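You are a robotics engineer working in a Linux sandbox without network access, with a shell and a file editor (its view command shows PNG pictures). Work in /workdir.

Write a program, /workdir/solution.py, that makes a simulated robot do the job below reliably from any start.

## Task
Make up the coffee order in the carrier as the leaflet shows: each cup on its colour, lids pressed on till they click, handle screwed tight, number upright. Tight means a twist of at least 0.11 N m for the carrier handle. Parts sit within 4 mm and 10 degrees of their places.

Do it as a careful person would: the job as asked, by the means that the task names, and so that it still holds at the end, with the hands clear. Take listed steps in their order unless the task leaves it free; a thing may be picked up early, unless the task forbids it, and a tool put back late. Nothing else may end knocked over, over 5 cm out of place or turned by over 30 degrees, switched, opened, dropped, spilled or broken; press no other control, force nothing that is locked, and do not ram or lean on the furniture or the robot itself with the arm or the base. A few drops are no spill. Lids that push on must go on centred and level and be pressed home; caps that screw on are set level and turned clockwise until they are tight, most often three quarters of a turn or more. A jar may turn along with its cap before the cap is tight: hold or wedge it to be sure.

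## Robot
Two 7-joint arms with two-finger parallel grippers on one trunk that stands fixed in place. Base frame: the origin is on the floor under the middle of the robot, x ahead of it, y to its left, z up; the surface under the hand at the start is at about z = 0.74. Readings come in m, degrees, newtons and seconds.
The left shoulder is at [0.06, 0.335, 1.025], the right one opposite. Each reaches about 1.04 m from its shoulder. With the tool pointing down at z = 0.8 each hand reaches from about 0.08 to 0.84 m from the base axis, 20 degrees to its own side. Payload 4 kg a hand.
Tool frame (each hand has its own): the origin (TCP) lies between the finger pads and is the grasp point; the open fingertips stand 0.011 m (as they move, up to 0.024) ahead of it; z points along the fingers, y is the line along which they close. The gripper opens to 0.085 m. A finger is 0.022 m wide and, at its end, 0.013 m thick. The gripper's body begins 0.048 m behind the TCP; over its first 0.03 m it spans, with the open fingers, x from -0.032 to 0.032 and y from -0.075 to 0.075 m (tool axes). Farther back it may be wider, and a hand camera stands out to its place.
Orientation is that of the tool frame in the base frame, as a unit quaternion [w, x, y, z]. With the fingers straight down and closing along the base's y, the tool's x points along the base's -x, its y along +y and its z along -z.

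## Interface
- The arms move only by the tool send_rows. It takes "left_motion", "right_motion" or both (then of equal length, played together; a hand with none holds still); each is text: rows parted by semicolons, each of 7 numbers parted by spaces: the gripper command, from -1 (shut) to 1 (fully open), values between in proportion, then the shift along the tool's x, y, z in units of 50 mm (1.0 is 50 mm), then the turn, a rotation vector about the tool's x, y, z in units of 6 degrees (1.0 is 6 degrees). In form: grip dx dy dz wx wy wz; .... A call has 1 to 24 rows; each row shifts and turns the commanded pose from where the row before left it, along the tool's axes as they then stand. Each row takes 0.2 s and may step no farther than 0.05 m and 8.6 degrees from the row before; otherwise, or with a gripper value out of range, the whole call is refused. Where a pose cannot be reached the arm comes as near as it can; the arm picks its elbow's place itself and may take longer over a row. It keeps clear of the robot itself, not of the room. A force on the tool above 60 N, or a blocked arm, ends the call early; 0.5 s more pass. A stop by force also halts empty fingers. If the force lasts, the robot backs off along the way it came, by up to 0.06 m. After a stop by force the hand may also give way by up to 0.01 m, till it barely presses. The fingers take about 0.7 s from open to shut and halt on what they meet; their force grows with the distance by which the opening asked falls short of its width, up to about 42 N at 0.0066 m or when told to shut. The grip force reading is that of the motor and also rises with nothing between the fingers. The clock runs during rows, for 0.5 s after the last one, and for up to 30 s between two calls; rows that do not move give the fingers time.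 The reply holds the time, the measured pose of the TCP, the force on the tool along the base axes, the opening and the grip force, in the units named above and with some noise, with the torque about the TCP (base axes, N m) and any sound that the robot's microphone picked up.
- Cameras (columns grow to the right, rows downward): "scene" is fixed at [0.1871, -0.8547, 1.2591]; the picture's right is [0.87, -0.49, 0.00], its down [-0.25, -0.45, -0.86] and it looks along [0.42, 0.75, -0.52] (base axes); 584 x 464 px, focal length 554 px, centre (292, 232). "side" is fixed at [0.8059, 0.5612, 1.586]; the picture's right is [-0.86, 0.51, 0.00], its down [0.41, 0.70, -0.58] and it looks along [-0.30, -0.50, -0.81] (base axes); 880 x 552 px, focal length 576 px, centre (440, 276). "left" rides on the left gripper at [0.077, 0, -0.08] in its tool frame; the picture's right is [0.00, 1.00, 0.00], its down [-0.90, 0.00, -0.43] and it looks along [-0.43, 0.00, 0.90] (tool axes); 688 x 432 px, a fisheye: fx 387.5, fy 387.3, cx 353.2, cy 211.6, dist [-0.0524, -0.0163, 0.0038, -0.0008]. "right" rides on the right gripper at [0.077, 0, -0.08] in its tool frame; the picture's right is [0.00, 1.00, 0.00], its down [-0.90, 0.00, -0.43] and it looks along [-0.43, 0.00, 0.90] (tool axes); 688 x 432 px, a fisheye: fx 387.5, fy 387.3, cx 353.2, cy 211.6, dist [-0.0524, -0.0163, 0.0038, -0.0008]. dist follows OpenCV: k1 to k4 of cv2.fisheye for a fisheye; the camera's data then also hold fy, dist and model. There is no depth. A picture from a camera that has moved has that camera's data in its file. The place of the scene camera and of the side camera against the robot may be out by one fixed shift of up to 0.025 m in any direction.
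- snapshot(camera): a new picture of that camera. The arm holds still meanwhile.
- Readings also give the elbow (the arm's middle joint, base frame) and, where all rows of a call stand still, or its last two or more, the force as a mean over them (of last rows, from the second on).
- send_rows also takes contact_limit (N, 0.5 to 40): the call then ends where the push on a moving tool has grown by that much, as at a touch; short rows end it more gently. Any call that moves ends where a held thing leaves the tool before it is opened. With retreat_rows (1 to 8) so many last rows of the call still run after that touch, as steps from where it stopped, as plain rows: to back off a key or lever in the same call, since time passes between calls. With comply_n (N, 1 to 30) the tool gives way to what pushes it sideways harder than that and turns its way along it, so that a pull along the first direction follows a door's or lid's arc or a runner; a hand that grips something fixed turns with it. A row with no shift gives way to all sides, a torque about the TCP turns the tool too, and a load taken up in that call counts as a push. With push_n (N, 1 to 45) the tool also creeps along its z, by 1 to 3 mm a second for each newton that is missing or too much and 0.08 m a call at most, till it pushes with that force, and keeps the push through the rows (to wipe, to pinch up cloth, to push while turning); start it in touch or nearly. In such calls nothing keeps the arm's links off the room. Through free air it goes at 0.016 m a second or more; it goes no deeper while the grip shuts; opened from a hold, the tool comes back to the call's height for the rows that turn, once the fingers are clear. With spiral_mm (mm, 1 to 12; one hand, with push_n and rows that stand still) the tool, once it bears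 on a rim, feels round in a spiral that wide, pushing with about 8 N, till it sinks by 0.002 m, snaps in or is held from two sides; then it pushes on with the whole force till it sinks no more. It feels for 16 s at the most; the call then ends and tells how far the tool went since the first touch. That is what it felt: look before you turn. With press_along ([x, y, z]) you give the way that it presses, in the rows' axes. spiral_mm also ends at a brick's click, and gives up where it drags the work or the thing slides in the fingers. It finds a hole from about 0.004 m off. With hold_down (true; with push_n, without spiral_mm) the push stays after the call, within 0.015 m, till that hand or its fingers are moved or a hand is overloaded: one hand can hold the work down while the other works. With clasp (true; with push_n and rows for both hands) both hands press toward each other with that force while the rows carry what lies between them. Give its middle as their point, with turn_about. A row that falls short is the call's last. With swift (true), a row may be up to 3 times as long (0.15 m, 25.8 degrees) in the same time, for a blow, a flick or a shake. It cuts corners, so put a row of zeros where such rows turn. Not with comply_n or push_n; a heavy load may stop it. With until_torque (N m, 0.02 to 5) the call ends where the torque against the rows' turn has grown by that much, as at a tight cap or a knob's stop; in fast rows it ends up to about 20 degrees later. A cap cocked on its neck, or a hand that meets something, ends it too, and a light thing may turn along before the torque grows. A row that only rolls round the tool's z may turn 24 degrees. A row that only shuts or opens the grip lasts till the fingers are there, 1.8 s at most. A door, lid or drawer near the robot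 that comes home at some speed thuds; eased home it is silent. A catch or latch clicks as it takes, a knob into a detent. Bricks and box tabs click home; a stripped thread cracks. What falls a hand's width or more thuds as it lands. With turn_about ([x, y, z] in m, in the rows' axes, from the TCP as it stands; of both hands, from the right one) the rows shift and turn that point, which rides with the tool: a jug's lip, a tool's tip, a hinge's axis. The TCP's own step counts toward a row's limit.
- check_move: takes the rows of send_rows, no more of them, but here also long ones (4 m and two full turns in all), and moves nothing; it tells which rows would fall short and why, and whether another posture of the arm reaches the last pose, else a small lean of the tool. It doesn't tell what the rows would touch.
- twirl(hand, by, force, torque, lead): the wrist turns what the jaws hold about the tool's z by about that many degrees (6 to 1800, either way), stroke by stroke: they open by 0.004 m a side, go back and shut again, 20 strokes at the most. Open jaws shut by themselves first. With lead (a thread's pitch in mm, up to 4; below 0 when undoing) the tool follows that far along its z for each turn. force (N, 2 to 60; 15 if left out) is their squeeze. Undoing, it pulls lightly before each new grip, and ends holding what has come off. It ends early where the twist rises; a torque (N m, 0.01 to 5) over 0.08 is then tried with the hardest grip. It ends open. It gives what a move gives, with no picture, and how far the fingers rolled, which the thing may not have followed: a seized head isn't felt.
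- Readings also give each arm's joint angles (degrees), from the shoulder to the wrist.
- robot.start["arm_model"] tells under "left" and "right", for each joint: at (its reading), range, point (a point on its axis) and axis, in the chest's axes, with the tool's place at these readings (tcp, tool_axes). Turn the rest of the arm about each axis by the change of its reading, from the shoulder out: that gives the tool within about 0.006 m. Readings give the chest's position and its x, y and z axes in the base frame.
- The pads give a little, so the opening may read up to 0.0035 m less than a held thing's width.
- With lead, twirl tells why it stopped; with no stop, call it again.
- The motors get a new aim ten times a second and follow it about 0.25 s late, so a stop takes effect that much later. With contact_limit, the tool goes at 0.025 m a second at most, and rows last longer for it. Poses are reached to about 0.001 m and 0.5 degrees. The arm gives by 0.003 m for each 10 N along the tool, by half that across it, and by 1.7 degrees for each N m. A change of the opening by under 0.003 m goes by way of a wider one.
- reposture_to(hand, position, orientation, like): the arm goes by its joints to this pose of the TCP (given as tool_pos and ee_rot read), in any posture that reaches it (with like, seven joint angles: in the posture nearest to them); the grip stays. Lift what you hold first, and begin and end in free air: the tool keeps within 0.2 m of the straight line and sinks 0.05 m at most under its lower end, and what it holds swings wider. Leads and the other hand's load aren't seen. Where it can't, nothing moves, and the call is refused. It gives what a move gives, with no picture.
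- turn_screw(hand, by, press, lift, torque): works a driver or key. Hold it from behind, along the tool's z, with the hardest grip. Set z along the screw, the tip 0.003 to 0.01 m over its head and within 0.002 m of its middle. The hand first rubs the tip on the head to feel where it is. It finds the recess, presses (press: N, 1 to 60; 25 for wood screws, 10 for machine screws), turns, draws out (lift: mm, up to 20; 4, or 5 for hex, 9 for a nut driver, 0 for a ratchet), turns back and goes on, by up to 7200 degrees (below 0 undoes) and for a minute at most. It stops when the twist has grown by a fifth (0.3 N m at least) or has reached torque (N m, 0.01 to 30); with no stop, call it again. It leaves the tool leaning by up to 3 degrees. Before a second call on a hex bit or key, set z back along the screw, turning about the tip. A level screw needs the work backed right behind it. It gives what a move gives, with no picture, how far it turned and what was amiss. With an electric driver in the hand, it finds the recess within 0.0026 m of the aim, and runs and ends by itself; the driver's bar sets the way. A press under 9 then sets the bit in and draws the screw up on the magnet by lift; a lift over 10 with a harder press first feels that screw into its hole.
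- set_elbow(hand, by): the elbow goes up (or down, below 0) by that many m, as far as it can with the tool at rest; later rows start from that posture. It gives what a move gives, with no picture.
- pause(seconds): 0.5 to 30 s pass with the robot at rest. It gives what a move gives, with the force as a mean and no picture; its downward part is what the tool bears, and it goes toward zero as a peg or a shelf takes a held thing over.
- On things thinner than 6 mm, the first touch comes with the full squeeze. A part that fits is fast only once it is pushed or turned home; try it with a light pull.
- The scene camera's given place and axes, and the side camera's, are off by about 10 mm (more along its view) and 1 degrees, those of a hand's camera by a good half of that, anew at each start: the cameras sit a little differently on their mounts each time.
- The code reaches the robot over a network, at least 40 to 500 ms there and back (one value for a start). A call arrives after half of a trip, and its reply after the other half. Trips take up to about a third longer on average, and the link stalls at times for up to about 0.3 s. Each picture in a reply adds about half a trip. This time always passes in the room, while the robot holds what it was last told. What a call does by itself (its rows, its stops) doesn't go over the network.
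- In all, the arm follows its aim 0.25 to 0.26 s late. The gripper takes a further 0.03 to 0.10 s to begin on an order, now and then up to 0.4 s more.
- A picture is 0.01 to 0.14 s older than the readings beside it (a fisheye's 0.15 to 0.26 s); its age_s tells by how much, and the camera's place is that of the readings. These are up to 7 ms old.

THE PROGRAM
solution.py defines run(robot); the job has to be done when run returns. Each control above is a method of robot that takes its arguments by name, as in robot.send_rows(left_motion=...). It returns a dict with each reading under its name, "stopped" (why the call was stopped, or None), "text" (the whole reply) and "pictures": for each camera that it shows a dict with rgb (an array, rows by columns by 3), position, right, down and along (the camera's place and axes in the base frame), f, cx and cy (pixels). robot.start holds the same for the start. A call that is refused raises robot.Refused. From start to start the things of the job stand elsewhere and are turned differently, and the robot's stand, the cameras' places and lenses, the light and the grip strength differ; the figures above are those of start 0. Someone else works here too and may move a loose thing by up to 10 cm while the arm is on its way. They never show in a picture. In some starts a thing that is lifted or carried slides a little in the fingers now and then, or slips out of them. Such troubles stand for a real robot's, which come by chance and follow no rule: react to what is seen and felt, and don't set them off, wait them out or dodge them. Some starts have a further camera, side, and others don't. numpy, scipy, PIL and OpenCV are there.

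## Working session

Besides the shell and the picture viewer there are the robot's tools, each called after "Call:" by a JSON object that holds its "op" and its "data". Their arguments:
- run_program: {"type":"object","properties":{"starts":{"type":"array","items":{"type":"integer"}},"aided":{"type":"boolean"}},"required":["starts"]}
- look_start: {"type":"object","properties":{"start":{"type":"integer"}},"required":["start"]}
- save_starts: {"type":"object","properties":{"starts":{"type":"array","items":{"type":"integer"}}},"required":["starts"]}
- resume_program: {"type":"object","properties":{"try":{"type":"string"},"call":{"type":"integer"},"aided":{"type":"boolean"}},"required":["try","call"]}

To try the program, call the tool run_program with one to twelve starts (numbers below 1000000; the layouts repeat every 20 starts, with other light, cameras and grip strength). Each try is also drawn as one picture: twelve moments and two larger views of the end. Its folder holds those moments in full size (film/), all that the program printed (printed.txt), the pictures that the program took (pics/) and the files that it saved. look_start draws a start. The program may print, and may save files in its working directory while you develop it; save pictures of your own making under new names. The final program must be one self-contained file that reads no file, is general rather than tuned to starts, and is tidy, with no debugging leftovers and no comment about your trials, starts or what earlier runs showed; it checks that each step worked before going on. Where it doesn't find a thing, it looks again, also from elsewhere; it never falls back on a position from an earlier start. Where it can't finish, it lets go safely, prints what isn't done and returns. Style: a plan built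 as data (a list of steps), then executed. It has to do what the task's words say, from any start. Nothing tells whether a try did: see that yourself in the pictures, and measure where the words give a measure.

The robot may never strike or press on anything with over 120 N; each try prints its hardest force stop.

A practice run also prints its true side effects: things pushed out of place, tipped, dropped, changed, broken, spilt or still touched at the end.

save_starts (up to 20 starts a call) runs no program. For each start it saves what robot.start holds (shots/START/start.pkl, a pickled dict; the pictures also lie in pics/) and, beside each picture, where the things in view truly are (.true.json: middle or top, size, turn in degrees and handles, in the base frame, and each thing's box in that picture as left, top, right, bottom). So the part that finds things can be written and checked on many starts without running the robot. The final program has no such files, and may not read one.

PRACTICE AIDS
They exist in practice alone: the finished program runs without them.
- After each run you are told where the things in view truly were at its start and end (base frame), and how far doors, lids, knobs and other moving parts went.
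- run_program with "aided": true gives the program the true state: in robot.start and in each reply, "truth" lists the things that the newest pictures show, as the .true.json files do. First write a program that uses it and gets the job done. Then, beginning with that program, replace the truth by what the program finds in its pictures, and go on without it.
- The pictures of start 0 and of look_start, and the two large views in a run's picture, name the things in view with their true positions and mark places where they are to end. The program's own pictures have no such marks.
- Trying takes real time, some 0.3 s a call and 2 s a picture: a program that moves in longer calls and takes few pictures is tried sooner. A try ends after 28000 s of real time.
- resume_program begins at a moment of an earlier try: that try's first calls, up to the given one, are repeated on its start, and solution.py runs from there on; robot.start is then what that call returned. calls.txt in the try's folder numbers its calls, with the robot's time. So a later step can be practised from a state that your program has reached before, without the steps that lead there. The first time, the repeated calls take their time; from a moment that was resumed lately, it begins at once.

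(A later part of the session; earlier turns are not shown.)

```bash
cd /workdir; cat src/f_scene.py; ls dev; cat dev/aided_job.py
```

```text
# ---------------------------------------------------------------- knowing where things are

PARTS = {"lid": 4, "milk": 2, "handle": 1, "cup": 4}    # those that lie loose on the table, in the order of the search
TILTS = {"handle": (0, 85, 70), "milk": (0, 80), "biscuit": (90,), "tag": (90,)}    # the ways in which they may rest
TABLE_AREA = ((0.18, 1.0), (-0.68, 0.68))
ENOUGH = 0.42           # the support at which a fit is believed


def resting(kind, tilt, z):
    """A thing of this kind that rests with this tilt on the plane at height z."""
    thing = Thing(kind, frame(turn=(tilt, 0, 0)))
    thing.pose[2, 3] = z - np.vstack(thing.pieces())[:, 2].min()
    return thing


def around(*poses, reach=0.15):
    places = np.array([pose[:2, 3] for pose in poses])
    return np.transpose([places.min(0) - reach, places.max(0) + reach])


def best_views(views, thing, count=4):
    """The views that show the thing largest and nearest to their middles."""
    def worth(view):
        way = thing.middle - view.eye
        shown = sample(view.clear, view.pixels(np.vstack(thing.pieces()))).mean()
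        return shown * (unit(way) @ view.pose[:3, 2]) ** 2 / np.linalg.norm(way)
    return sorted(views, key=worth)[-count:]


class Scene:
    """The things on the table, as far as they are known."""

    def __init__(self):
        self.things, self.table_z = [], TABLE_Z

    def all(self, kind):
        return [thing for thing in self.things if thing.kind == kind]

    @property
    def carrier(self):
        return self.all("carrier")[0]

    def group(self, base):
        return [base] + [thing for thing in self.things if thing.base is base]

    def relief(self, *without):
        return Relief([thing for thing in self.things if thing not in without], self.table_z)

    def sightings(self, group, views, area, count, without=()):
        """Copies of the group at the places where the views bear it out, with their worth, best first."""
        base, found = group[0], []
        others = [thing for thing in self.things if thing not in group and thing not in without]
        relief, lying = Relief(others, self.table_z), tilt_of(base.pose) > 20
        if base.kind == "leaflet":
            yaws = np.arange(-150, -29, 3.0)
        elif base.kind in ROUND and not lying:
            yaws = [0.0]
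        else:
            yaws = np.arange(0, 360, 4.0 if base.kind in ("carrier", "caddy") else 12.0)
        turn = (5, 5, 6) if lying else (0, 0, 2 * (len(yaws) > 1))
        freedom = (0.005, 0.005, 0.003 * lying, *turn)
        for likeness, motion in islice(candidates(group, views, area, yaws), 200):
            copies = [replace(thing, pose=motion @ thing.pose) for thing in group]
            spots = np.array([copies[0].pose[:3, 3], copies[0].middle])
            if (relief.under(spots) > spots[:, 2] + (0.008 if lying else 0.003)).any() \
                    or any(np.linalg.norm(copies[0].middle - seen[0].middle) < 0.03 for _, _, seen in found):
                continue
            result = fit(copies, best_views(views, copies[0]), others, freedom, tries=2)
            result.move(copies)
            found.append((likeness * result.support, result.support, copies))
            if len(found) >= count + 3:
                break
        return sorted(((worth, copies) for worth, support, copies in found if support > ENOUGH), key=lambda item: -item[0])

    def search(self, kind, views, area, count=1, without=()):
        """New things of this kind in whatever way they rest, best first."""
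        found = []
        for tilt in TILTS.get(kind, (0,)):
            if sum(worth > 0.3 for worth, _ in found) < count:
                found += self.sightings([resting(kind, tilt, self.table_z)], views, area, count, without)
        return [copies[0] for worth, copies in sorted(found, key=lambda item: -item[0]) if worth > 0.1][:count]

    def take_stock(self, views):
        """Add whatever is still missing; whether everything is known now."""
        if not self.all("caddy"):
            caddy = resting("caddy", 0, self.table_z)
            contents = [Thing(kind, caddy.pose @ upright(x, 0, CADDY_FLOOR)) for kind, x in CADDY_SLOTS]
            for _, (caddy, *contents) in self.sightings([caddy] + contents, views, TABLE_AREA, 1)[:1]:
                self.things += [caddy] + [replace(thing, base=caddy) for thing in contents]
        for kind, count in PARTS.items():
            if len(self.all(kind)) < count:
                self.things += self.search(kind, views, TABLE_AREA, count - len(self.all(kind)))
        cups = self.all("cup")
        if len(cups) < 4 or not self.all("caddy") or any(len(self.all(kind)) < count for kind, count in PARTS.items()):
            return False
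        votes = np.array([colour_votes(cup, views) for cup in cups], float)
        shares = votes / (votes.sum(1, keepdims=True) + 10)
        order = max(permutations(range(4)), key=lambda order: shares[range(4), order].sum())
        for cup, colour in zip(cups, order):
            cup.colour = list(COLOURS)[colour]
        return np.sort(shares[range(4), order])[1] > 0.5

    def track(self, thing, views):
        """Correct the thing's pose; whether the views show it about where it was thought to be."""
        group, axes = self.group(thing), frame(thing.middle)
        if thing.kind in ("carrier", "caddy"):
            freedom = (0.003, 0.003, 0.001, 0, 0, 1)
        elif tilt_of(thing.pose) > 20:
            freedom = (0.003, 0.003, 0.002, 3, 3, 3)
        elif thing.kind in ROUND:
            freedom = (0.003, 0.003, 0.0006, 0, 0, 0)
        else:
            freedom, axes = (0.0012, 0.0008, 0.0003, 3.5, 1, 1.5), thing.pose
        result = fit(group, views, self.things, freedom, axes)
        if result.support > ENOUGH:
            result.move(group)
        return result.support > ENOUGH

    def find_again(self, thing, views, area):
        """Look for a thing that is not where it was; whether it was found."""
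        if thing.kind in ("carrier", "caddy"):
            found = [copies for _, copies in self.sightings(self.group(thing), views, area, 1)]
        else:
            found = [[new] for new in self.search(thing.kind, views, area, without=[thing])]
        if found:
            for member, copy in zip(self.group(thing), found[0]):
                member.pose = copy.pose
            thing.base, thing.placed = None, False
        return bool(found)

    def strays(self, view, *poses):
        """The loose things near these poses that the view should show and does not."""
        near = [thing for thing in self.things if thing.kind in PARTS and thing.base is None
                and min(gap(thing.pose, at_height(pose, self.table_z)) for pose in poses) < 0.22]
        return [thing for thing in near if presence(thing, view, self.things) < 0.35 and not self.track(thing, [view])]


aided_job.py
cal0.npy
cal0.py
col.pkl
geo.py
lib0.py
m1.py
m2.py
m3.py
mont.py
mounts.pkl
off.py
t_cal.py
t_col.py
t_det.py
t_fit.py
t_leaf.py
t_plan.py
t_post.py
t_shape.py
t_shape2.py
t_stock.py
truthworld.py
import pickle,builtins
LOG=open('verbose.txt','w')
def print(*a):
    t=' '.join(map(str,a)); LOG.write(t+'\n'); LOG.flush()
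    if any(k in t for k in ('TROUBLE','NO PLAN','thud','slip','left the')) or ('moved' in t): builtins.print(t[:150])
class Job:
    def __init__(s,robot):
        s.link=Link(robot); s.arms=[Arm(s.link,x) for x in ('left','right')]; s.table_z=0.74; s.log=[]
        s.things=[t for t in map(from_truth,robot.start['truth']) if t]
        call=s.link.call
        def logged(control,**k):
            r=call(control,**k)
            ex=[l for l in r['text'].split('\n') if not l.startswith(('left_','right_','chest','clock','taken','left joints','right joints','stops so far'))]
            if ex and not (control=='check_move' and 'short' not in r['text']): print('    >',control,s.link.readings['clock'],[e.replace('the force on the tool changed by as much as was asked; the commanded pose now lies on the row\'s line, as far along as the tool got','touch') for e in ex])
            return r
        s.link.call=logged
    def relief(s,*without): return Relief([t for t in s.things if t not in without],s.table_z)
    def one(s,k): return [t for t in s.things if t.kind==k][0]
    def look(s,arm,tag,thing=None):
        r=s.link.call('snapshot',camera=arm.side)
        seen=[t for t in map(from_truth,r['truth']) if t]
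        for t in seen:
            same=[o for o in s.things if o.name==t.name]
            if not same: s.things.append(t); continue
            if arm.load in same: arm.load.pose=arm.pose@arm.hold
            o=min(same,key=lambda o:gap(o.pose,t.pose))
            if gap(o.pose,t.pose)>0.14 and len(same)<{'lid':4,'milk':2,'biscuit':2}.get(t.kind,1): s.things.append(t); continue
            if gap(o.pose,t.pose)>0.0025 or t.tilt>2: print('    moved',o.name,'held' if o is arm.load else '',np.round((t.pose-o.pose)[:3,3]*1000),'tilt',t.tilt,'at',tag,s.link.readings['clock'])
            if o is arm.load:
                if gap(o.pose,t.pose)>0.0015: arm.hold=inverse(arm.pose)@shifted(o.pose,(t.pose-o.pose)[:3,3])
            else: o.pose=t.pose
        s.log.append(dict(tag=tag,side=arm.side,pic=r['pictures'][arm.side],truth=r['truth'],tool=arm.pose,width=arm.width,hold=arm.hold if arm.load else None,thing=thing and (thing.name,thing.pose.copy())))
    def view(s,arm,target,dist,heading,pitch):
        pose=tool_pose((0,0,0),heading,pitch); a=np.radians(CAMERA_PITCH)
        return shifted(pose,np.array(target)-pose[:3,:3]@(CAMERA_PLACE+dist*np.array([-np.sin(a),0,np.cos(a)])))
    def park(s,arm):
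        goal=tool_pose((0.42,arm.outward*0.5,1.06),arm.outward*25,0)
        if gap(arm.pose,goal)>0.1: arm.travel(goal,s.relief(),1.0)
    def survey(s):
        for arm in s.arms[::-1]:
            o=arm.outward
            for x,y in ((0.48,0.2),(0.70,0.22),(0.52,0.42)):
                arm.travel(s.view(arm,(x,o*y,0.74),0.42,0,25 if x>0.6 else 15),s.relief(),1.0); s.look(arm,'survey')
        for arm in s.arms:
            c=s.one('carrier').pose; az=arm.azimuth(c)
            for d,rel,p in ((0.27,-125,0),(0.26,-40,25),(0.33,45,0),(0.27,130,-15)):
                arm.travel(s.view(arm,c[:3,3]+(0,0,0.02),d,az+rel,p),s.relief(),0.9); s.look(arm,'calib')
            if arm is s.arms[0]: s.park(arm)
    def status(s,arm,tag):
        print('  ',tag,s.link.readings['clock'],np.round(arm.pose[:3,3],4),'F',arm.reading('contact_force'),'w',arm.width,arm.reading('grip_force'))
    def move(s,kind,colour,seat_of):
        for attempt in range(3):
            try: return s.move1(kind,colour,seat_of)
            except Trouble as e:
                print('TROUBLE',e); arm=s.last
                arm.set_opening(GRIPS[kind].opening); arm.load=None; arm.straight(at_height(arm.pose,max(arm.pose[2,3],hover_z(0.74))),rest=2); s.look(arm,'trouble')
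    def move1(s,kind,colour,seat_of):
        opts=[(tr,t) for t in s.things if t.kind==kind and t.colour==colour and t.seat is None for tr in transfers(s.arms,t,seat_of(),s.relief(t))[:1]]
        if not opts: print('NO PLAN',kind); return
        tr,thing=max(opts,key=lambda o:o[0].score); arm=s.last=tr.arm; g=tr.grip
        print(thing.name,arm.side,'pitch',round(pitch_of(tr.take)),'t',s.link.readings['clock'])
        s.park([a for a in s.arms if a is not arm][0])
        hz=hover_z(0.74); arm.opening=g.opening
        for i in range(4):
            was=thing.pose.copy(); arm.travel(at_height(tr.take,hz),s.relief(),hz); s.look(arm,'pick',thing)
            if gap(was,thing.pose)<0.01: break
            tr=transfers([arm],thing,seat_of(),s.relief(thing))[0]
        take=shifted(tr.take,(thing.pose-was)[:3,3]); arm.hold=inverse(tr.take)@was
        seat0=seat_of(); rel=inverse(seat0)@tr.put@arm.hold
        arm.straight(shifted(take,(0,0,0.035)),0.04)
        r=arm.straight(take,0.02,contact_limit=6)
        if r['stopped']: raise Trouble('touched on the way down')
        arm.settle(take,0.001)
        arm.set_opening(g.width-g.squeeze); s.status(arm,'gripped'); arm.hold=inverse(arm.pose)@thing.pose
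        if abs(arm.width-g.width)>0.0035: raise Trouble('no grip')
        arm.load=thing
        put=lambda: seat_of()@rel@inverse(arm.hold)
        arm.travel(shifted(put(),(0,0,g.entry+0.03)),s.relief(thing),take[2,3]+(0.035 if kind in ('tag','biscuit') else 0.015)); s.look(arm,'carry',thing); s.status(arm,'over')
        goal=put(); over=shifted(goal,(0,0,g.entry+0.002))
        arm.straight(over); arm.settle(over)
        r=arm.straight(shifted(goal,(0,0,-0.006)),0.01,contact_limit=3)
        print('   touch at',np.round((arm.pose-goal)[:3,3]*1000,1),arm.reading('contact_force'))
        if kind=='lid' and 'snap' not in r['text']:
            for f in (10,20):
                r=arm.send([arm.row()]*6,push_n=f); print('   push',f,np.round((arm.pose-goal)[:3,3]*1000,1),arm.reading('contact_force'))
                if 'snap' in r['text']: break
            arm.straight(shifted(arm.pose,(0,0,0.0003*arm.reading('contact_force')[2])))
        if kind=='handle':
            s.link.call('twirl',hand=arm.side,by=1200,force=25,torque=0.15,lead=2) if TWIRL else None
        arm.load=None; thing.pose=arm.pose@arm.hold; thing.seat=inverse(s.one('carrier').pose)@thing.pose
        arm.set_opening(g.opening)
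        arm.straight(at_height(arm.pose,max(hz,arm.pose[2,3]+0.05)),0.04,rest=2); s.look(arm,'placed',thing)
        print('   seat',np.round((inverse(s.one('carrier').pose)@thing.pose)[:3,3]*1000,1))
TWIRL=False
def run(robot):
    j=Job(robot)
    try:
        j.survey()
        car=lambda *p:(lambda: j.one('carrier').pose@upright(*p))
        j.move('handle','',car(0,0,THREAD_START))
        for y in (1,-1): j.move('milk','',car(0,y*MILK_WELL_Y,FLOOR_Z))
        for c,p in WELLS.items(): j.move('cup',c,car(*p,FLOOR_Z))
        for c in WELLS:
            cup=[t for t in j.things if t.name==c+' cup'][0]
            j.move('lid','',lambda: cup.pose@upright(0,0,0.058))
        for x in (1,-1): j.move('biscuit','',car(x*BISCUIT_SLOT_X,SLOT_Y,FLOOR_Z))
        j.move('tag','',car(0,SLOT_Y,FLOOR_Z))
    finally:
        pickle.dump(j.log,open('log.pkl','wb'))
```

```bash
cd /workdir; cat dev/off.py dev/t_stock.py dev/truthworld.py dev/t_plan.py; ls runs runs/009_start104; ls shots | head -30; head -c 2500 runs/009_start104/printed.txt
```

```text
import pickle,glob,sys,time,json
sys.path.insert(0,'/workdir/dev')
from mont import *
for f in ('src/a_head.py','src/b_things.py','src/c_see.py','src/d_arm.py','src/e_grip.py','src/f_scene.py','dev/truthworld.py'): exec(compile(open('/workdir/'+f).read(),f,'exec'))
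np.set_printoptions(precision=2,suppress=True,linewidth=180)
class FA:
    def __init__(s): s.mount=np.eye(4); s.calibrated=False
LOGS={int(p.split('start')[-1].split('/')[0]):p for p in sorted(glob.glob('/workdir/runs/00[89]*/log.pkl'))}
def load(s): return pickle.load(open(LOGS[s],'rb'))
def mkview(e,arm):
    arm.pose=e['tool']; arm.width=e['width']; return View(e['pic'],arm,[arm])
def world(e,leaf=False): return [t for t in map(from_truth,e['truth']) if t and (leaf or t.kind!='leaflet')]
ZFREE=0.0001
def draw(view,group,others,half=70,zoom=3,col=(255,0,255)):
    I=np.eye(4); ed=edges_of(group,I,view,[o for o in others if o not in group]); tr=traced(ed,I,2.0) if len(ed.points) else None
    o=view.pixels(group[0].middle)-half; M=np.array([[zoom,0,-o[0]*zoom],[0,zoom,-o[1]*zoom]])
    im=cv2.warpAffine(np.uint8(view.rgb*(0.6+0.4*view.clear[...,None])),M,(int(round(2*half*zoom)),)*2,flags=cv2.INTER_CUBIC)
    for p in view.pixels(ed.points): cv2.circle(im,np.int32((p-o)*zoom*16).tolist(),20,col,-1,cv2.LINE_AA,4)
    if tr:
        for p,m in zip(view.pixels(tr.points),misses([tr],I)):
            if abs(m)<1.2: cv2.circle(im,np.int32((p-o)*zoom*16).tolist(),20,(0,255,0),-1,cv2.LINE_AA,4)
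    return im
def arms_of(s):
    M=pickle.load(open('/workdir/dev/mounts.pkl','rb')); A={}
    for side in ('left','right'):
        A[side]=FA()
        if (s,side) in M: A[side].mount=M[s,side]; A[side].calibrated=True
    return A
import off
from off import *
f0=off.fit
def spy(group,*a,**k):
    r=f0(group,*a,**k); sup.setdefault(group[0].kind,[]).append(round(r.support,2)); return r
off.fit=spy
for s in map(int,sys.argv[1:]):
    L=load(s); A=arms_of(s); es=[e for e in L if e['tag'] in('survey','calib')]; V=[mkview(e,A[e['side']]) for e in es]
    W=[]; sup={}
    for e in es:
        for t in world(e,True):
            if not any(t.name==o.name and gap(t.pose,o.pose)<0.01 for o in W): W.append(t)
    S=Scene(); t0=time.time()
    for k in('carrier','leaflet'): S.things+=S.search(k,V[:6],TABLE_AREA)
    t1=time.time(); ok=S.take_stock(V)
    print(s,ok,round(t1-t0),round(time.time()-t1),' '.join(f"{t.name}:{min([gap(t.pose,o.pose) for o in W if o.name==t.name] or [9])*1000:.1f}" for t in S.things)); print('   ',sup)
def from_truth(t):
    n=t['name']; kind={'cup carrier':'carrier','carrier handle':'handle','wooden caddy':'caddy','order leaflet':'leaflet','number tag':'tag','wrapped biscuit':'biscuit','milk portion':'milk','espresso lid':'lid'}.get(n,'cup' if 'espresso cup' in n else None)
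    if kind is None: return None
    c=t['centre']; pose=upright(c[0],c[1],c[2]-t['size'][2]/2,t['yaw'])
    if kind=='carrier': pose=pose@upright(0,0.015,0)
    if kind=='leaflet': pose=pose@upright(0,-0.0965,0)
    if abs(pose[2,3]-0.74)<0.0015: pose[2,3]=0.74
    th=Thing(kind,pose,n.split()[0] if kind=='cup' else ''); th.tilt=t['tilt']; return th
import re,pickle,glob,json,time
exec(''.join(open(f'/workdir/src/{n}.py').read() for n in ('a_head','b_things','d_arm','e_grip'))+open('/workdir/dev/truthworld.py').read())
for st in range(20):
    class R: start=pickle.load(open(f'/workdir/shots/{st}/start.pkl','rb'))
    L=Link(R); arms=[Arm(L,s) for s in ('left','right')]
    th={}
    for f in glob.glob(f'/workdir/shots/{st}/pics/*.true.json'):
        for t in json.load(open(f))['things']: th[(t['name'],tuple(t['centre']))]=t
    T=[from_truth(t) for t in th.values()]; car=[t for t in T if t.kind=='carrier'][0]
    seats=[('handle','',(0,0,.011)),('milk','',(0,.058,.005)),('milk','',(0,-.058,.005))]+[('cup',c,(*p,.005)) for c,p in WELLS.items()]+[('lid','',(*p,.062)) for c,p in WELLS.items()]+[('biscuit','',(s*.074,SLOT_Y,.005)) for s in (1,-1)]+[('tag','',(0,SLOT_Y,.005))]
    out=[];t0=time.time()
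    for k,c,p in seats:
        t=[t for t in T if t.kind==k and t.colour==c and t.seat is None][0]
        rel=Relief([o for o in T if o is not t],0.74); seat=car.pose@upright(*p)
        tr=transfers(arms,t,seat,rel)
        if tr: a=tr[0]; out.append(f"{k[0]}{a.arm.side[0].upper()}{pitch_of(a.take):.0f}:{rel.room(a.take[None],a.grip.opening)[0]*1000:.0f}/{rel.room(a.put[None],a.grip.opening)[0]*1000:.0f}")
        else: out.append(k+' NONE')
        t.seat=upright(*p); t.pose=seat
    print(st,' '.join(out),round(time.time()-t0,1))
runs:
002_start0
003_start0
004_start0
005_start0
006_start0
007_start0
008_start0
008_start9
009_start101
009_start104
009_start110
009_start112
009_start115
009_start119

runs/009_start104:
calls.txt
film
film.png
log.pkl
pics
printed.txt
solution.py
verbose.txt
0
1
10
11
12
13
14
15
16
17
18
19
2
3
4
5
6
7
8
9
    moved biscuit held [ 1.  0. -4.] tilt 1 at carry 481.1
```

View /workdir/start0/pics/000_side.png

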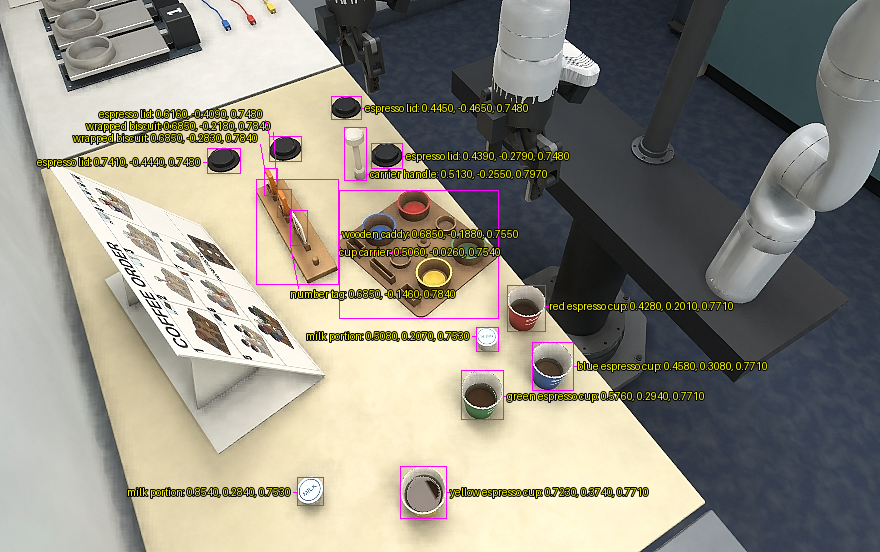

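```bash
cd /workdir; sed -n 1,12p runs/009_start112/verbose.txt | cut -c1-220; echo ...; grep -n -A9 -m2 '^lid\|^tag\|^red cup' runs/009_start112/verbose.txt | cut -c1-230 | head -50; grep -B3 -A8 TROUBLE runs/009_start1{12,19,04}/verbose.txt | cut -c15-240 | head -50
```

```text
handle right pitch 0 t 61.5
   gripped 71.3 [ 0.7133 -0.363   0.8558] F [-0.8, 0.1, 1.5] w 0.0375 19.5
   over 76.6 [0.462  0.0163 0.9135] F [-0.6, -1.1, 0.4] w 0.0375 19.6
    > send_rows 82.0 ['stopped in row 3 (right hand): touch']
   touch at [ 0.1 -0.2  3. ] [0.0, -1.2, -0.4]
    moved handle  [-0. -0. -2.] tilt 0 at placed 84.7
   seat [ 0.3 -0.  17.5]
milk left pitch -14 t 84.7
   gripped 99.8 [0.6247 0.2591 0.7801] F [-0.3, 0.3, 0.7] w 0.0355 9.6
   over 104.2 [0.524  0.0162 0.8294] F [-0.9, -0.7, -0.1] w 0.0355 9.9
    > send_rows 108.8 ['stopped in row 3 (left hand): touch']
   touch at [-0.4 -0.2 -0.2] [-0.3, 0.2, 0.6]
...
20:red cup left pitch 0 t 132.6
21-   gripped 142.7 [0.4237 0.2023 0.798 ] F [-0.2, 0.2, 3.0] w 0.0607 11.7
22-   over 145.8 [0.505  0.0924 0.8585] F [-0.3, 0.0, 0.0] w 0.0607 12.1
23-    > send_rows 149.2 ['stopped in row 4 (left hand): touch']
24-   touch at [-0.3  0.8 -0.5] [-0.1, 0.8, -0.1]
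25-   seat [-74.   43.3   5. ]
26-green cup left pitch 0 t 152.0
27-   gripped 160.5 [0.4373 0.4083 0.7977] F [-0.2, -0.5, -0.5] w 0.0606 10.4
28-    > send_rows 163.1 ['stopped in row 8 (left hand): the held thing left the tool; the commanded pose is now the measured one']
29-TROUBLE the left hand did not arrive (stopped in row 8 (left hand): the held thing left the tool; the commanded pose is now the measured one)
--
49:lid right pitch 0 t 231.8
50-   gripped 248.1 [ 0.4931 -0.2767  0.7677] F [0.4, 1.0, -0.3] w 0.0463 0.1
51-TROUBLE no grip
52-    moved lid  [ 5. 80.  0.] tilt 0 at trouble 251.5
53-lid right pitch 0 t 251.5
54-   gripped 260.6 [ 0.498  -0.1972  0.7679] F [-0.7, 0.5, 0.5] w 0.0516 14.4
55-   over 265.7 [0.5053 0.0915 0.8686] F [0.4, -0.2, -0.9] w 0.0516 14.3
56-    > send_rows 270.2 ['heard: snap', 'stopped in row 2 (right hand): touch']
57-   touch at [ 0.4  0.1 -0.6] [0.1, -0.2, -1.0]
58-   seat [-74.   43.3  62. ]
112/verbose.txt-green cup left pitch 0 t 152.0
112/verbose.txt-   gripped 160.5 [0.4373 0.4083 0.7977] F [-0.2, -0.5, -0.5] w 0.0606 10.4
112/verbose.txt-    > send_rows 163.1 ['stopped in row 8 (left hand): the held thing left the tool; the commanded pose is now the measured one']
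112/verbose.txt:TROUBLE the left hand did not arrive (stopped in row 8 (left hand): the held thing left the tool; the commanded pose is now the measured one)
112/verbose.txt-    moved green cup  [ 6. 12.  0.] tilt 0 at trouble 165.4
112/verbose.txt-green cup left pitch 0 t 165.4
112/verbose.txt-   gripped 172.8 [0.4442 0.4207 0.7976] F [-0.7, 0.1, 0.0] w 0.061 12.5
112/verbose.txt-   over 180.1 [ 0.5074 -0.0569  0.8576] F [0.7, 0.4, -0.4] w 0.061 12.1
112/verbose.txt-    > send_rows 183.6 ['stopped in row 4 (left hand): touch']
112/verbose.txt-   touch at [-0.2  0.1 -0.6] [0.0, 0.9, -0.2]
112/verbose.txt-   seat [73.  43.7  5. ]
112/verbose.txt-blue cup left pitch -8 t 186.4

112/verbose.txt-   seat [ 73.5 -44.3   5. ]
112/verbose.txt-lid right pitch 0 t 231.8
112/verbose.txt-   gripped 248.1 [ 0.4931 -0.2767  0.7677] F [0.4, 1.0, -0.3] w 0.0463 0.1
112/verbose.txt:TROUBLE no grip
112/verbose.txt-    moved lid  [ 5. 80.  0.] tilt 0 at trouble 251.5
112/verbose.txt-lid right pitch 0 t 251.5
112/verbose.txt-   gripped 260.6 [ 0.498  -0.1972  0.7679] F [-0.7, 0.5, 0.5] w 0.0516 14.4
112/verbose.txt-   over 265.7 [0.5053 0.0915 0.8686] F [0.4, -0.2, -0.9] w 0.0516 14.3
112/verbose.txt-    > send_rows 270.2 ['heard: snap', 'stopped in row 2 (right hand): touch']
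112/verbose.txt-   touch at [ 0.4  0.1 -0.6] [0.1, -0.2, -1.0]
112/verbose.txt-   seat [-74.   43.3  62. ]
112/verbose.txt-lid right pitch 0 t 272.8
```

```bash
cd /workdir; for d in runs/00[2-7]_start0; do echo == $d; tail -n 14 $d/printed.txt | cut -c1-200; done | tail -n 70
```

```text
go right [ 0.6189 -0.2     0.8801] err mm [ 0.2  0.  -0.5] deg 0.43 J [-16.6, 45.3, -55.0, 100.6, 71.3, 47.0, 107.7] F [-0.7, 0.5, -0.1] t 43.5 []
go right [ 0.45 -0.35  1.  ] err mm [-1.2 -0.1 -1. ] deg 0.83 J [-53.3, 35.1, -80.6, 98.7, 36.1, 76.9, 145.9] F [-0.3, -1.2, 0.5] t 46.1 []
go right [ 0.5885 -0.409   0.8183] err mm [-2.7 -1.  -2.1] deg 0.99 J [-45.4, 48.9, -52.8, 112.1, 82.7, 31.7, 119.0] F [-0.3, 0.1, -0.1] t 48.1 []
go right [ 0.45 -0.35  1.  ] err mm [-0.4 -0.7 -0.7] deg 0.58 J [-53.2, 36.1, -81.5, 98.2, 36.9, 78.0, 145.4] F [0.4, -1.1, 0.7] t 50.5 []
go left [0.4929 0.27   0.8755] err mm [-0.8  1.1 -1. ] deg 0.27 J [-28.5, 30.9, -53.1, 122.1, 63.4, 33.8, 110.5] F [-0.4, 0.3, -0.9] t 53.0 []
right hand would fall short: row 1, 2 (row 1: joint 6, 7 at its end (1 is at the shoulder); short by 0.002 m and 26.0 degrees; another posture of the arm reaches the last pose)
== runs/003_start0
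chest axes: [[1.0, 0.0, 0.0], [0.0, 1.0, 0.0], [0.0, 0.0, 1.0]]
go right [ 0.55 -0.15  1.  ] err mm [0.7 0.2 0.1] deg 0.28 J [2.9, 34.6, -31.2, 71.9, 17.3, 78.0, 147.1] F [0.8, 1.5, 0.4] t 118.2 []
go right [ 0.55 -0.15  1.05] err mm [  0.1  -0.2 -11.2] deg 24.08 J [-16.4, 103.8, -163.2, 98.0, 92.4, 111.2, 175.2] F [0.6, -0.5, -0.2] t 122.1 []
go left [0.55 0.2  0.95] err mm [ 0.   2.1 -0.7] deg 0.0 J [7.0, 32.0, -12.2, 82.0, 7.0, 66.7, 69.9] F [-0.2, -0.2, 0.3] t 125.4 []
go left [0.55 0.2  0.95] err mm [ 0.2  0.  -0.5] deg 0.0 J [7.3, 32.1, -12.2, 81.9, 7.0, 66.8, 69.6] F [-0.3, -0.3, 0.0] t 127.2 []
1 0.0853
go left [0.55 0.2  0.95] err mm [-0.3 -0.7 -0.2] deg 0.32 J [20.2, 31.2, 8.9, 82.5, -5.2, 66.7, -10.3] F [-0.8, 0.0, -0.5] t 132.6 []
1 0.0853
go left [0.55 0.2  0.95] err mm [-0.2 -0.6 -0.4] deg 0.16 J [20.2, 31.2, 9.0, 82.5, -5.2, 66.7, -10.6] F [0.1, 0.3, 0.1] t 136.3 []
0.2 0.0513
go left [0.55 0.2  0.95] err mm [-0.1  0.   1.1] deg 0.43 J [20.5, 31.1, 9.2, 82.4, -4.8, 66.7, -10.9] F [0.3, 0.2, 0.4] t 140.2 []
-0.5 0.0211
go left [0.55 0.2  0.95] err mm [-0.1  0.6 -0.8] deg 0.42 J [33.8, 33.5, 32.2, 82.8, -18.5, 69.3, -89.4] F [-0.1, 0.3, -0.7] t 145.7 []
-1 0.0
== runs/004_start0
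TRUTH [([0.491, -0.029, 0.815], 97.0, 0, [0.757, 0.872])]
push | clock: 24.3 | right_tool_pos: [0.4911, -0.0288, 0.8723] | right_ee_rot: [0.001, 0.499, 0.866, -0.001] | right_contact_force: [-0.3, -2.3, 6.0] | right_mean force: [-0.66, -0.95, 5.18] | right_m
turn | clock: 26.2 | right_tool_pos: [0.4912, -0.0289, 0.8721] | right_ee_rot: [0.001, 0.699, 0.715, 0.0] | right_contact_force: [-0.5, -0.2, 6.2] | right_moment: [-0.11, 0.45, -0.01] | right_gripper_
turn | clock: 28.2 | right_tool_pos: [0.4913, -0.0288, 0.872] | right_ee_rot: [0.001, 0.855, 0.518, 0.002] | right_contact_force: [0.5, -1.6, 4.3] | right_moment: [0.07, 0.28, -0.01] | right_gripper_w
turn | clock: 30.2 | right_tool_pos: [0.4915, -0.0289, 0.8718] | right_ee_rot: [0.0, 0.957, 0.289, 0.003] | right_contact_force: [-0.4, -0.7, 5.5] | right_moment: [-0.05, 0.1, 0.0] | right_gripper_wid
turn | clock: 32.2 | right_tool_pos: [0.4915, -0.0289, 0.8717] | right_ee_rot: [0.001, 0.999, 0.04, 0.003] | right_contact_force: [-0.8, -1.5, 6.3] | right_moment: [-0.11, 0.05, 0.02] | right_gripper_
turn | clock: 34.2 | right_tool_pos: [0.4914, -0.029, 0.8716] | right_ee_rot: [0.001, 0.978, -0.207, 0.004] | right_contact_force: [-0.4, -0.6, 5.1] | right_moment: [-0.28, 0.2, 0.02] | right_gripper_
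turn | clock: 36.1 | right_tool_pos: [0.4914, -0.029, 0.8714] | right_ee_rot: [0.001, 0.895, -0.445, 0.004] | right_contact_force: [-1.5, -0.8, 4.7] | right_moment: [-0.27, 0.18, 0.01] | right_gripper
turn | clock: 38.1 | right_tool_pos: [0.4914, -0.0291, 0.8712] | right_ee_rot: [0.0, 0.756, -0.654, 0.002] | right_contact_force: [-0.1, -1.0, 6.0] | right_moment: [-0.23, 0.22, -0.02] | right_gripper
turn | clock: 40.3 | right_tool_pos: [0.4913, -0.0292, 0.8714] | right_ee_rot: [0.003, -0.57, 0.822, -0.001] | right_contact_force: [-0.6, -0.7, 4.5] | right_moment: [0.1, 0.23, 0.03] | right_gripper_
TRUTH [([0.506, -0.025, 0.754], 103.0, 0, [0.74, 0.769]), ([0.492, -0.029, 0.813], -134.0, 0, [0.756, 0.871])]
grip 0.5 0.0639 0.0 [0.3, -0.5, 0.3]
open | clock: 42.3 | right_tool_pos: [0.4914, -0.0292, 0.8713] | right_ee_rot: [0.003, -0.57, 0.822, -0.001] | right_contact_force: [0.3, -0.5, 0.3] | right_mean force: [-0.12, 0.27, 0.1] | right_mome
TRUTH [([0.506, -0.025, 0.754], 103.0, 0, [0.74, 0.769]), ([0.492, -0.029, 0.813], -134.0, 0, [0.756, 0.871])]
== runs/005_start0
twirl | clock: 118.2 | right_tool_pos: [0.4892, -0.0287, 0.8639] | right_ee_rot: [-0.003, 0.776, -0.631, 0.002] | right_contact_force: [-0.7, 1.1, -0.5] | right_mean force: [-0.01, -0.1, 0.21] | right
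[46.6, 39.5, 19.4, 86.5, -14.6, 56.1, -101.4] ['stopped', 'text', 'clock', 'chest position', 'chest axes', 'fingers rolled', 'strokes', 'truth', 'pictures']
TRUTH [([0.504, -0.027, 0.754], 101.0, 0, [0.74, 0.769]), ([0.49, -0.029, 0.809], 101.0, 0, [0.751, 0.866])]
== runs/006_start0
slow 94.4 [ 0.4932 -0.0317  0.836 ] yaw -11.5 J7 -176.5 F [0.3, -0.4, 0.3] M [0.01, 0.05, 0.01] 0.0403 17.0 None ['stops so far: 1, the hardest at 60 N']
slow 95.3 [ 0.4932 -0.0317  0.8361] yaw -11.5 J7 -176.5 F [0.0, 0.1, -0.8] M [0.02, -0.01, 0.01] 0.0403 16.3 None ['stops so far: 1, the hardest at 60 N']
slow 96.3 [ 0.4932 -0.0317  0.836 ] yaw -11.5 J7 -176.5 F [0.2, -0.3, 0.7] M [0.02, 0.01, -0.02] 0.0403 16.8 None ['stops so far: 1, the hardest at 60 N']
slow 97.3 [ 0.4932 -0.0317  0.836 ] yaw -11.5 J7 -176.5 F [-0.7, -0.1, 0.4] M [0.02, -0.01, 0.0] 0.0403 17.3 None ['stops so far: 1, the hardest at 60 N']
slow 98.3 [ 0.4932 -0.0317  0.836 ] yaw -11.5 J7 -176.5 F [0.3, 0.4, 0.5] M [0.06, 0.02, -0.02] 0.0403 17.2 None ['stops so far: 1, the hardest at 60 N']
slow 99.3 [ 0.4932 -0.0317  0.8361] yaw -11.5 J7 -176.5 F [0.6, 0.3, 0.2] M [0.03, 0.01, -0.02] 0.0403 16.8 None ['stops so far: 1, the hardest at 60 N']
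slow 100.3 [ 0.4932 -0.0317  0.836 ] yaw -11.5 J7 -176.5 F [0.4, -0.2, -0.8] M [0.03, 0.03, 0.0] 0.0403 16.5 None ['stops so far: 1, the hardest at 60 N']
slow 101.3 [ 0.4932 -0.0317  0.836 ] yaw -11.5 J7 -176.5 F [1.2, 0.8, -0.1] M [0.06, 0.03, 0.03] 0.0403 16.8 None ['stops so far: 1, the hardest at 60 N']
slow 102.3 [ 0.4932 -0.0317  0.836 ] yaw -11.5 J7 -176.5 F [0.7, 0.1, 0.5] M [-0.03, 0.01, 0.01] 0.0403 16.6 None ['stops so far: 1, the hardest at 60 N']
slow 103.3 [ 0.4932 -0.0317  0.836 ] yaw -11.5 J7 -176.5 F [-0.1, 1.0, 0.0] M [0.05, 0.0, 0.01] 0.0403 16.8 None ['stops so far: 1, the hardest at 60 N']
slow 104.3 [ 0.4932 -0.0317  0.836 ] yaw -11.5 J7 -176.5 F [0.2, 0.4, 0.4] M [0.03, 0.05, 0.01] 0.0403 17.0 None ['stops so far: 1, the hardest at 60 N']
slow 105.3 [ 0.4932 -0.0317  0.836 ] yaw -11.5 J7 -176.5 F [0.5, -0.7, -0.2] M [0.06, 0.02, -0.02] 0.0403 16.8 None ['stops so far: 1, the hardest at 60 N']
grip 0.25 0.0532 0.1 [0.1, 0.7, -0.1]
TRUTH [([0.505, -0.028, 0.754], 103.0, 0, [0.74, 0.769]), ([0.491, -0.032, 0.81], 22.0, 0, [0.753, 0.868])]
== runs/007_start0
back 82.9 [ 0.4906 -0.0302  0.8637] yaw -2.3 J7 95.6 F 0.3 M 0.01 0.0538 0.0 None []
grip -0.3 0.0371 41.2 [-1.3, 0.8, -0.1]
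turn 92.8 [ 0.4915 -0.0297  0.8648] yaw 117.5 J7 -113.4 F 5.2 M 0.0 0.0371 40.4 None []
TRUTH [([0.506, -0.026, 0.754], 103.0, 0, [0.74, 0.769]), ([0.491, -0.029, 0.809], 130.0, 0, [0.751, 0.866])]
slow 94.2 [ 0.4915 -0.0297  0.8648] yaw 112.8 J7 -117.2 F 7.2 M 0.02 0.0371 40.5 None []
slow 95.2 [ 0.4915 -0.0297  0.8647] yaw 108.0 J7 -121.0 F 10.9 M 0.05 0.0371 40.8 None []
slow 96.2 [ 0.4915 -0.0297  0.8647] yaw 103.1 J7 -124.9 F 11.6 M 0.07 0.0371 40.4 None []
slow 97.2 [ 0.4915 -0.0297  0.8646] yaw 98.4 J7 -128.7 F 10.1 M 0.12 0.0371 41.1 None []
slow 98.2 [ 0.4914 -0.0295  0.8646] yaw 93.6 J7 -132.7 F 9.4 M 0.14 0.0371 40.3 None []
slow 99.3 [ 0.4915 -0.0296  0.8646] yaw 89.0 J7 -136.5 F 9.8 M 0.19 0.0371 40.7 None []
slow 100.2 [ 0.4915 -0.0296  0.8646] yaw 84.1 J7 -140.4 F 8.8 M 0.18 0.0371 40.9 None []
slow 101.2 [ 0.4915 -0.0288  0.8643] yaw 80.6 J7 -143.5 F 9.1 M 0.88 0.0376 42.0 None []
grip 0.25 0.0529 0.1 [-0.3, 0.7, -0.2]
TRUTH [([0.506, -0.026, 0.754], 103.0, 0, [0.74, 0.769]), ([0.491, -0.029, 0.809], 96.0, 0, [0.751, 0.866])]
```

```bash
cd /workdir; tail -n 42 runs/007_start0/solution.py | cut -c1-200; head -n 40 runs/007_start0/printed.txt | cut -c1-170
```

```text
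        return s.st
    def go(s,h,p,R,step=0.04,astep=8,grip=None,**k):
        s.send(h,s.rows(h,p,R,step,astep,grip),**k)
        p1,R1=s.pose(h)
        print('go',h,np.round(p,4),'err mm',np.round((p1-p)*1000,1),'deg',round(np.degrees(Rot.from_matrix(R.T@R1).magnitude()),2),'J',s.st[h+'_joint angles'],'F',s.st[h+'_contact_force'],'t',s.st['cl
    def grip(s,h,g):
        s.g[h]=g; s.send(h,[f'{g} 0 0 0 0 0 0']); print('grip',g,s.st[h+'_gripper_width'],s.st[h+'_grip_force'],s.st[h+'_contact_force'])
    def snap(s,c,tag=''):
        r=s.r.snapshot(camera=c); s.shots.append((tag,c,r)); return r
    def save(s): pickle.dump(s.shots,open('shots.pkl','wb'))
    def look(s,h,target,dist,yaw,pitch=0,tag=''):
        R=down(yaw,pitch); al=R@np.array([-0.43,0,0.903]); c=np.array(target)-al*dist
        s.go(h,c-R@np.array([0.077,0,-0.08]),R); return s.snap(h,tag)
    def fine(s,h,p,R,tol=0.0005):
        s.go(h,p,R)
        for i in range(4):
            p1,R1=s.pose(h)
            if np.linalg.norm(p1-p)<tol: break
            s.send(h,s.rows(h,p,R))
        print('  fine',i,np.round((s.pose(h)[0]-p)*1000,1))
    def show(s,h,tag=''):
        t=s.st['text']; print(tag,'|',' | '.join(l for l in t.split('\n') if not l.startswith(('chest','left' if h=='right' else 'right')) and 'elbow' not in l and 'joint' not in l))
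    def truth(s,name,c='side'):
        r=s.snap(c,'truth'); print('TRUTH',[(t['centre'],t['yaw'],t['tilt'],t['foot_top_z']) for t in r['truth'] if name in t['name']])
def run(robot):
    b=B(robot); h='right'
    def st(tag): 
        s=b.st; p,R=b.pose(h); print(tag,s['clock'],p,'yaw',round(np.degrees(np.arctan2(-R[0,1],R[1,1])),1),'J7',s[h+'_joint angles'][6],'F',s[h+'_contact_force'][2],'M',s[h+'_moment'][2],s[h+'_grippe
    P=np.array([0.4909,-0.0299,0.8713])
    for k in range(3):
        b.send(h,['0.25 0 0 0 0 0 -4']*(12 if k==0 else 12)); st('back')
        p,R=b.pose(h); P[2]=0.870-0.002*k; b.g[h]=0.25; b.send(h,b.rows(h,P,R)); 
        b.grip(h,-0.3)
        b.send(h,['-0.3 0 0 0 0 0 4']*(12 if k<2 else 10),push_n=6,until_torque=0.12); st('turn')
        if b.st['stopped'] or k==2: break
        b.grip(h,0.25)
    b.truth('carrier')
    for k in range(16):
        b.send(h,['-0.3 0 0 0 0 0 0.8'],push_n=10); st('slow')
        if abs(b.st[h+'_moment'][2])>0.7: break
    b.grip(h,0.25)
    b.truth('carrier')
back 47.0 [ 0.4915 -0.0296  0.8679] yaw -2.2 J7 103.4 F -0.1 M 0.01 0.0534 0.0 None []
grip -0.3 0.0376 40.9 [0.1, 0.4, 1.8]
turn 58.1 [ 0.4911 -0.0296  0.8683] yaw 69.6 J7 -140.1 F 4.9 M 0.03 0.0376 40.6 None []
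grip 0.25 0.0526 0.1 [0.3, 0.0, -0.3]
back 64.9 [ 0.4909 -0.0296  0.8646] yaw -2.6 J7 98.8 F 0.0 M 0.01 0.0526 0.1 None []
grip -0.3 0.0375 40.8 [0.0, 1.0, -0.6]
turn 76.1 [ 0.4908 -0.0299  0.867 ] yaw 69.3 J7 -146.1 F 5.7 M 0.02 0.0375 41.1 None []
grip 0.25 0.0538 0.1 [1.6, 0.4, 0.1]
back 82.9 [ 0.4906 -0.0302  0.8637] yaw -2.3 J7 95.6 F 0.3 M 0.01 0.0538 0.0 None []
grip -0.3 0.0371 41.2 [-1.3, 0.8, -0.1]
turn 92.8 [ 0.4915 -0.0297  0.8648] yaw 117.5 J7 -113.4 F 5.2 M 0.0 0.0371 40.4 None []
TRUTH [([0.506, -0.026, 0.754], 103.0, 0, [0.74, 0.769]), ([0.491, -0.029, 0.809], 130.0, 0, [0.751, 0.866])]
slow 94.2 [ 0.4915 -0.0297  0.8648] yaw 112.8 J7 -117.2 F 7.2 M 0.02 0.0371 40.5 None []
slow 95.2 [ 0.4915 -0.0297  0.8647] yaw 108.0 J7 -121.0 F 10.9 M 0.05 0.0371 40.8 None []
slow 96.2 [ 0.4915 -0.0297  0.8647] yaw 103.1 J7 -124.9 F 11.6 M 0.07 0.0371 40.4 None []
slow 97.2 [ 0.4915 -0.0297  0.8646] yaw 98.4 J7 -128.7 F 10.1 M 0.12 0.0371 41.1 None []
slow 98.2 [ 0.4914 -0.0295  0.8646] yaw 93.6 J7 -132.7 F 9.4 M 0.14 0.0371 40.3 None []
slow 99.3 [ 0.4915 -0.0296  0.8646] yaw 89.0 J7 -136.5 F 9.8 M 0.19 0.0371 40.7 None []
slow 100.2 [ 0.4915 -0.0296  0.8646] yaw 84.1 J7 -140.4 F 8.8 M 0.18 0.0371 40.9 None []
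slow 101.2 [ 0.4915 -0.0288  0.8643] yaw 80.6 J7 -143.5 F 9.1 M 0.88 0.0376 42.0 None []
grip 0.25 0.0529 0.1 [-0.3, 0.7, -0.2]
TRUTH [([0.506, -0.026, 0.754], 103.0, 0, [0.74, 0.769]), ([0.491, -0.029, 0.809], 96.0, 0, [0.751, 0.866])]
```

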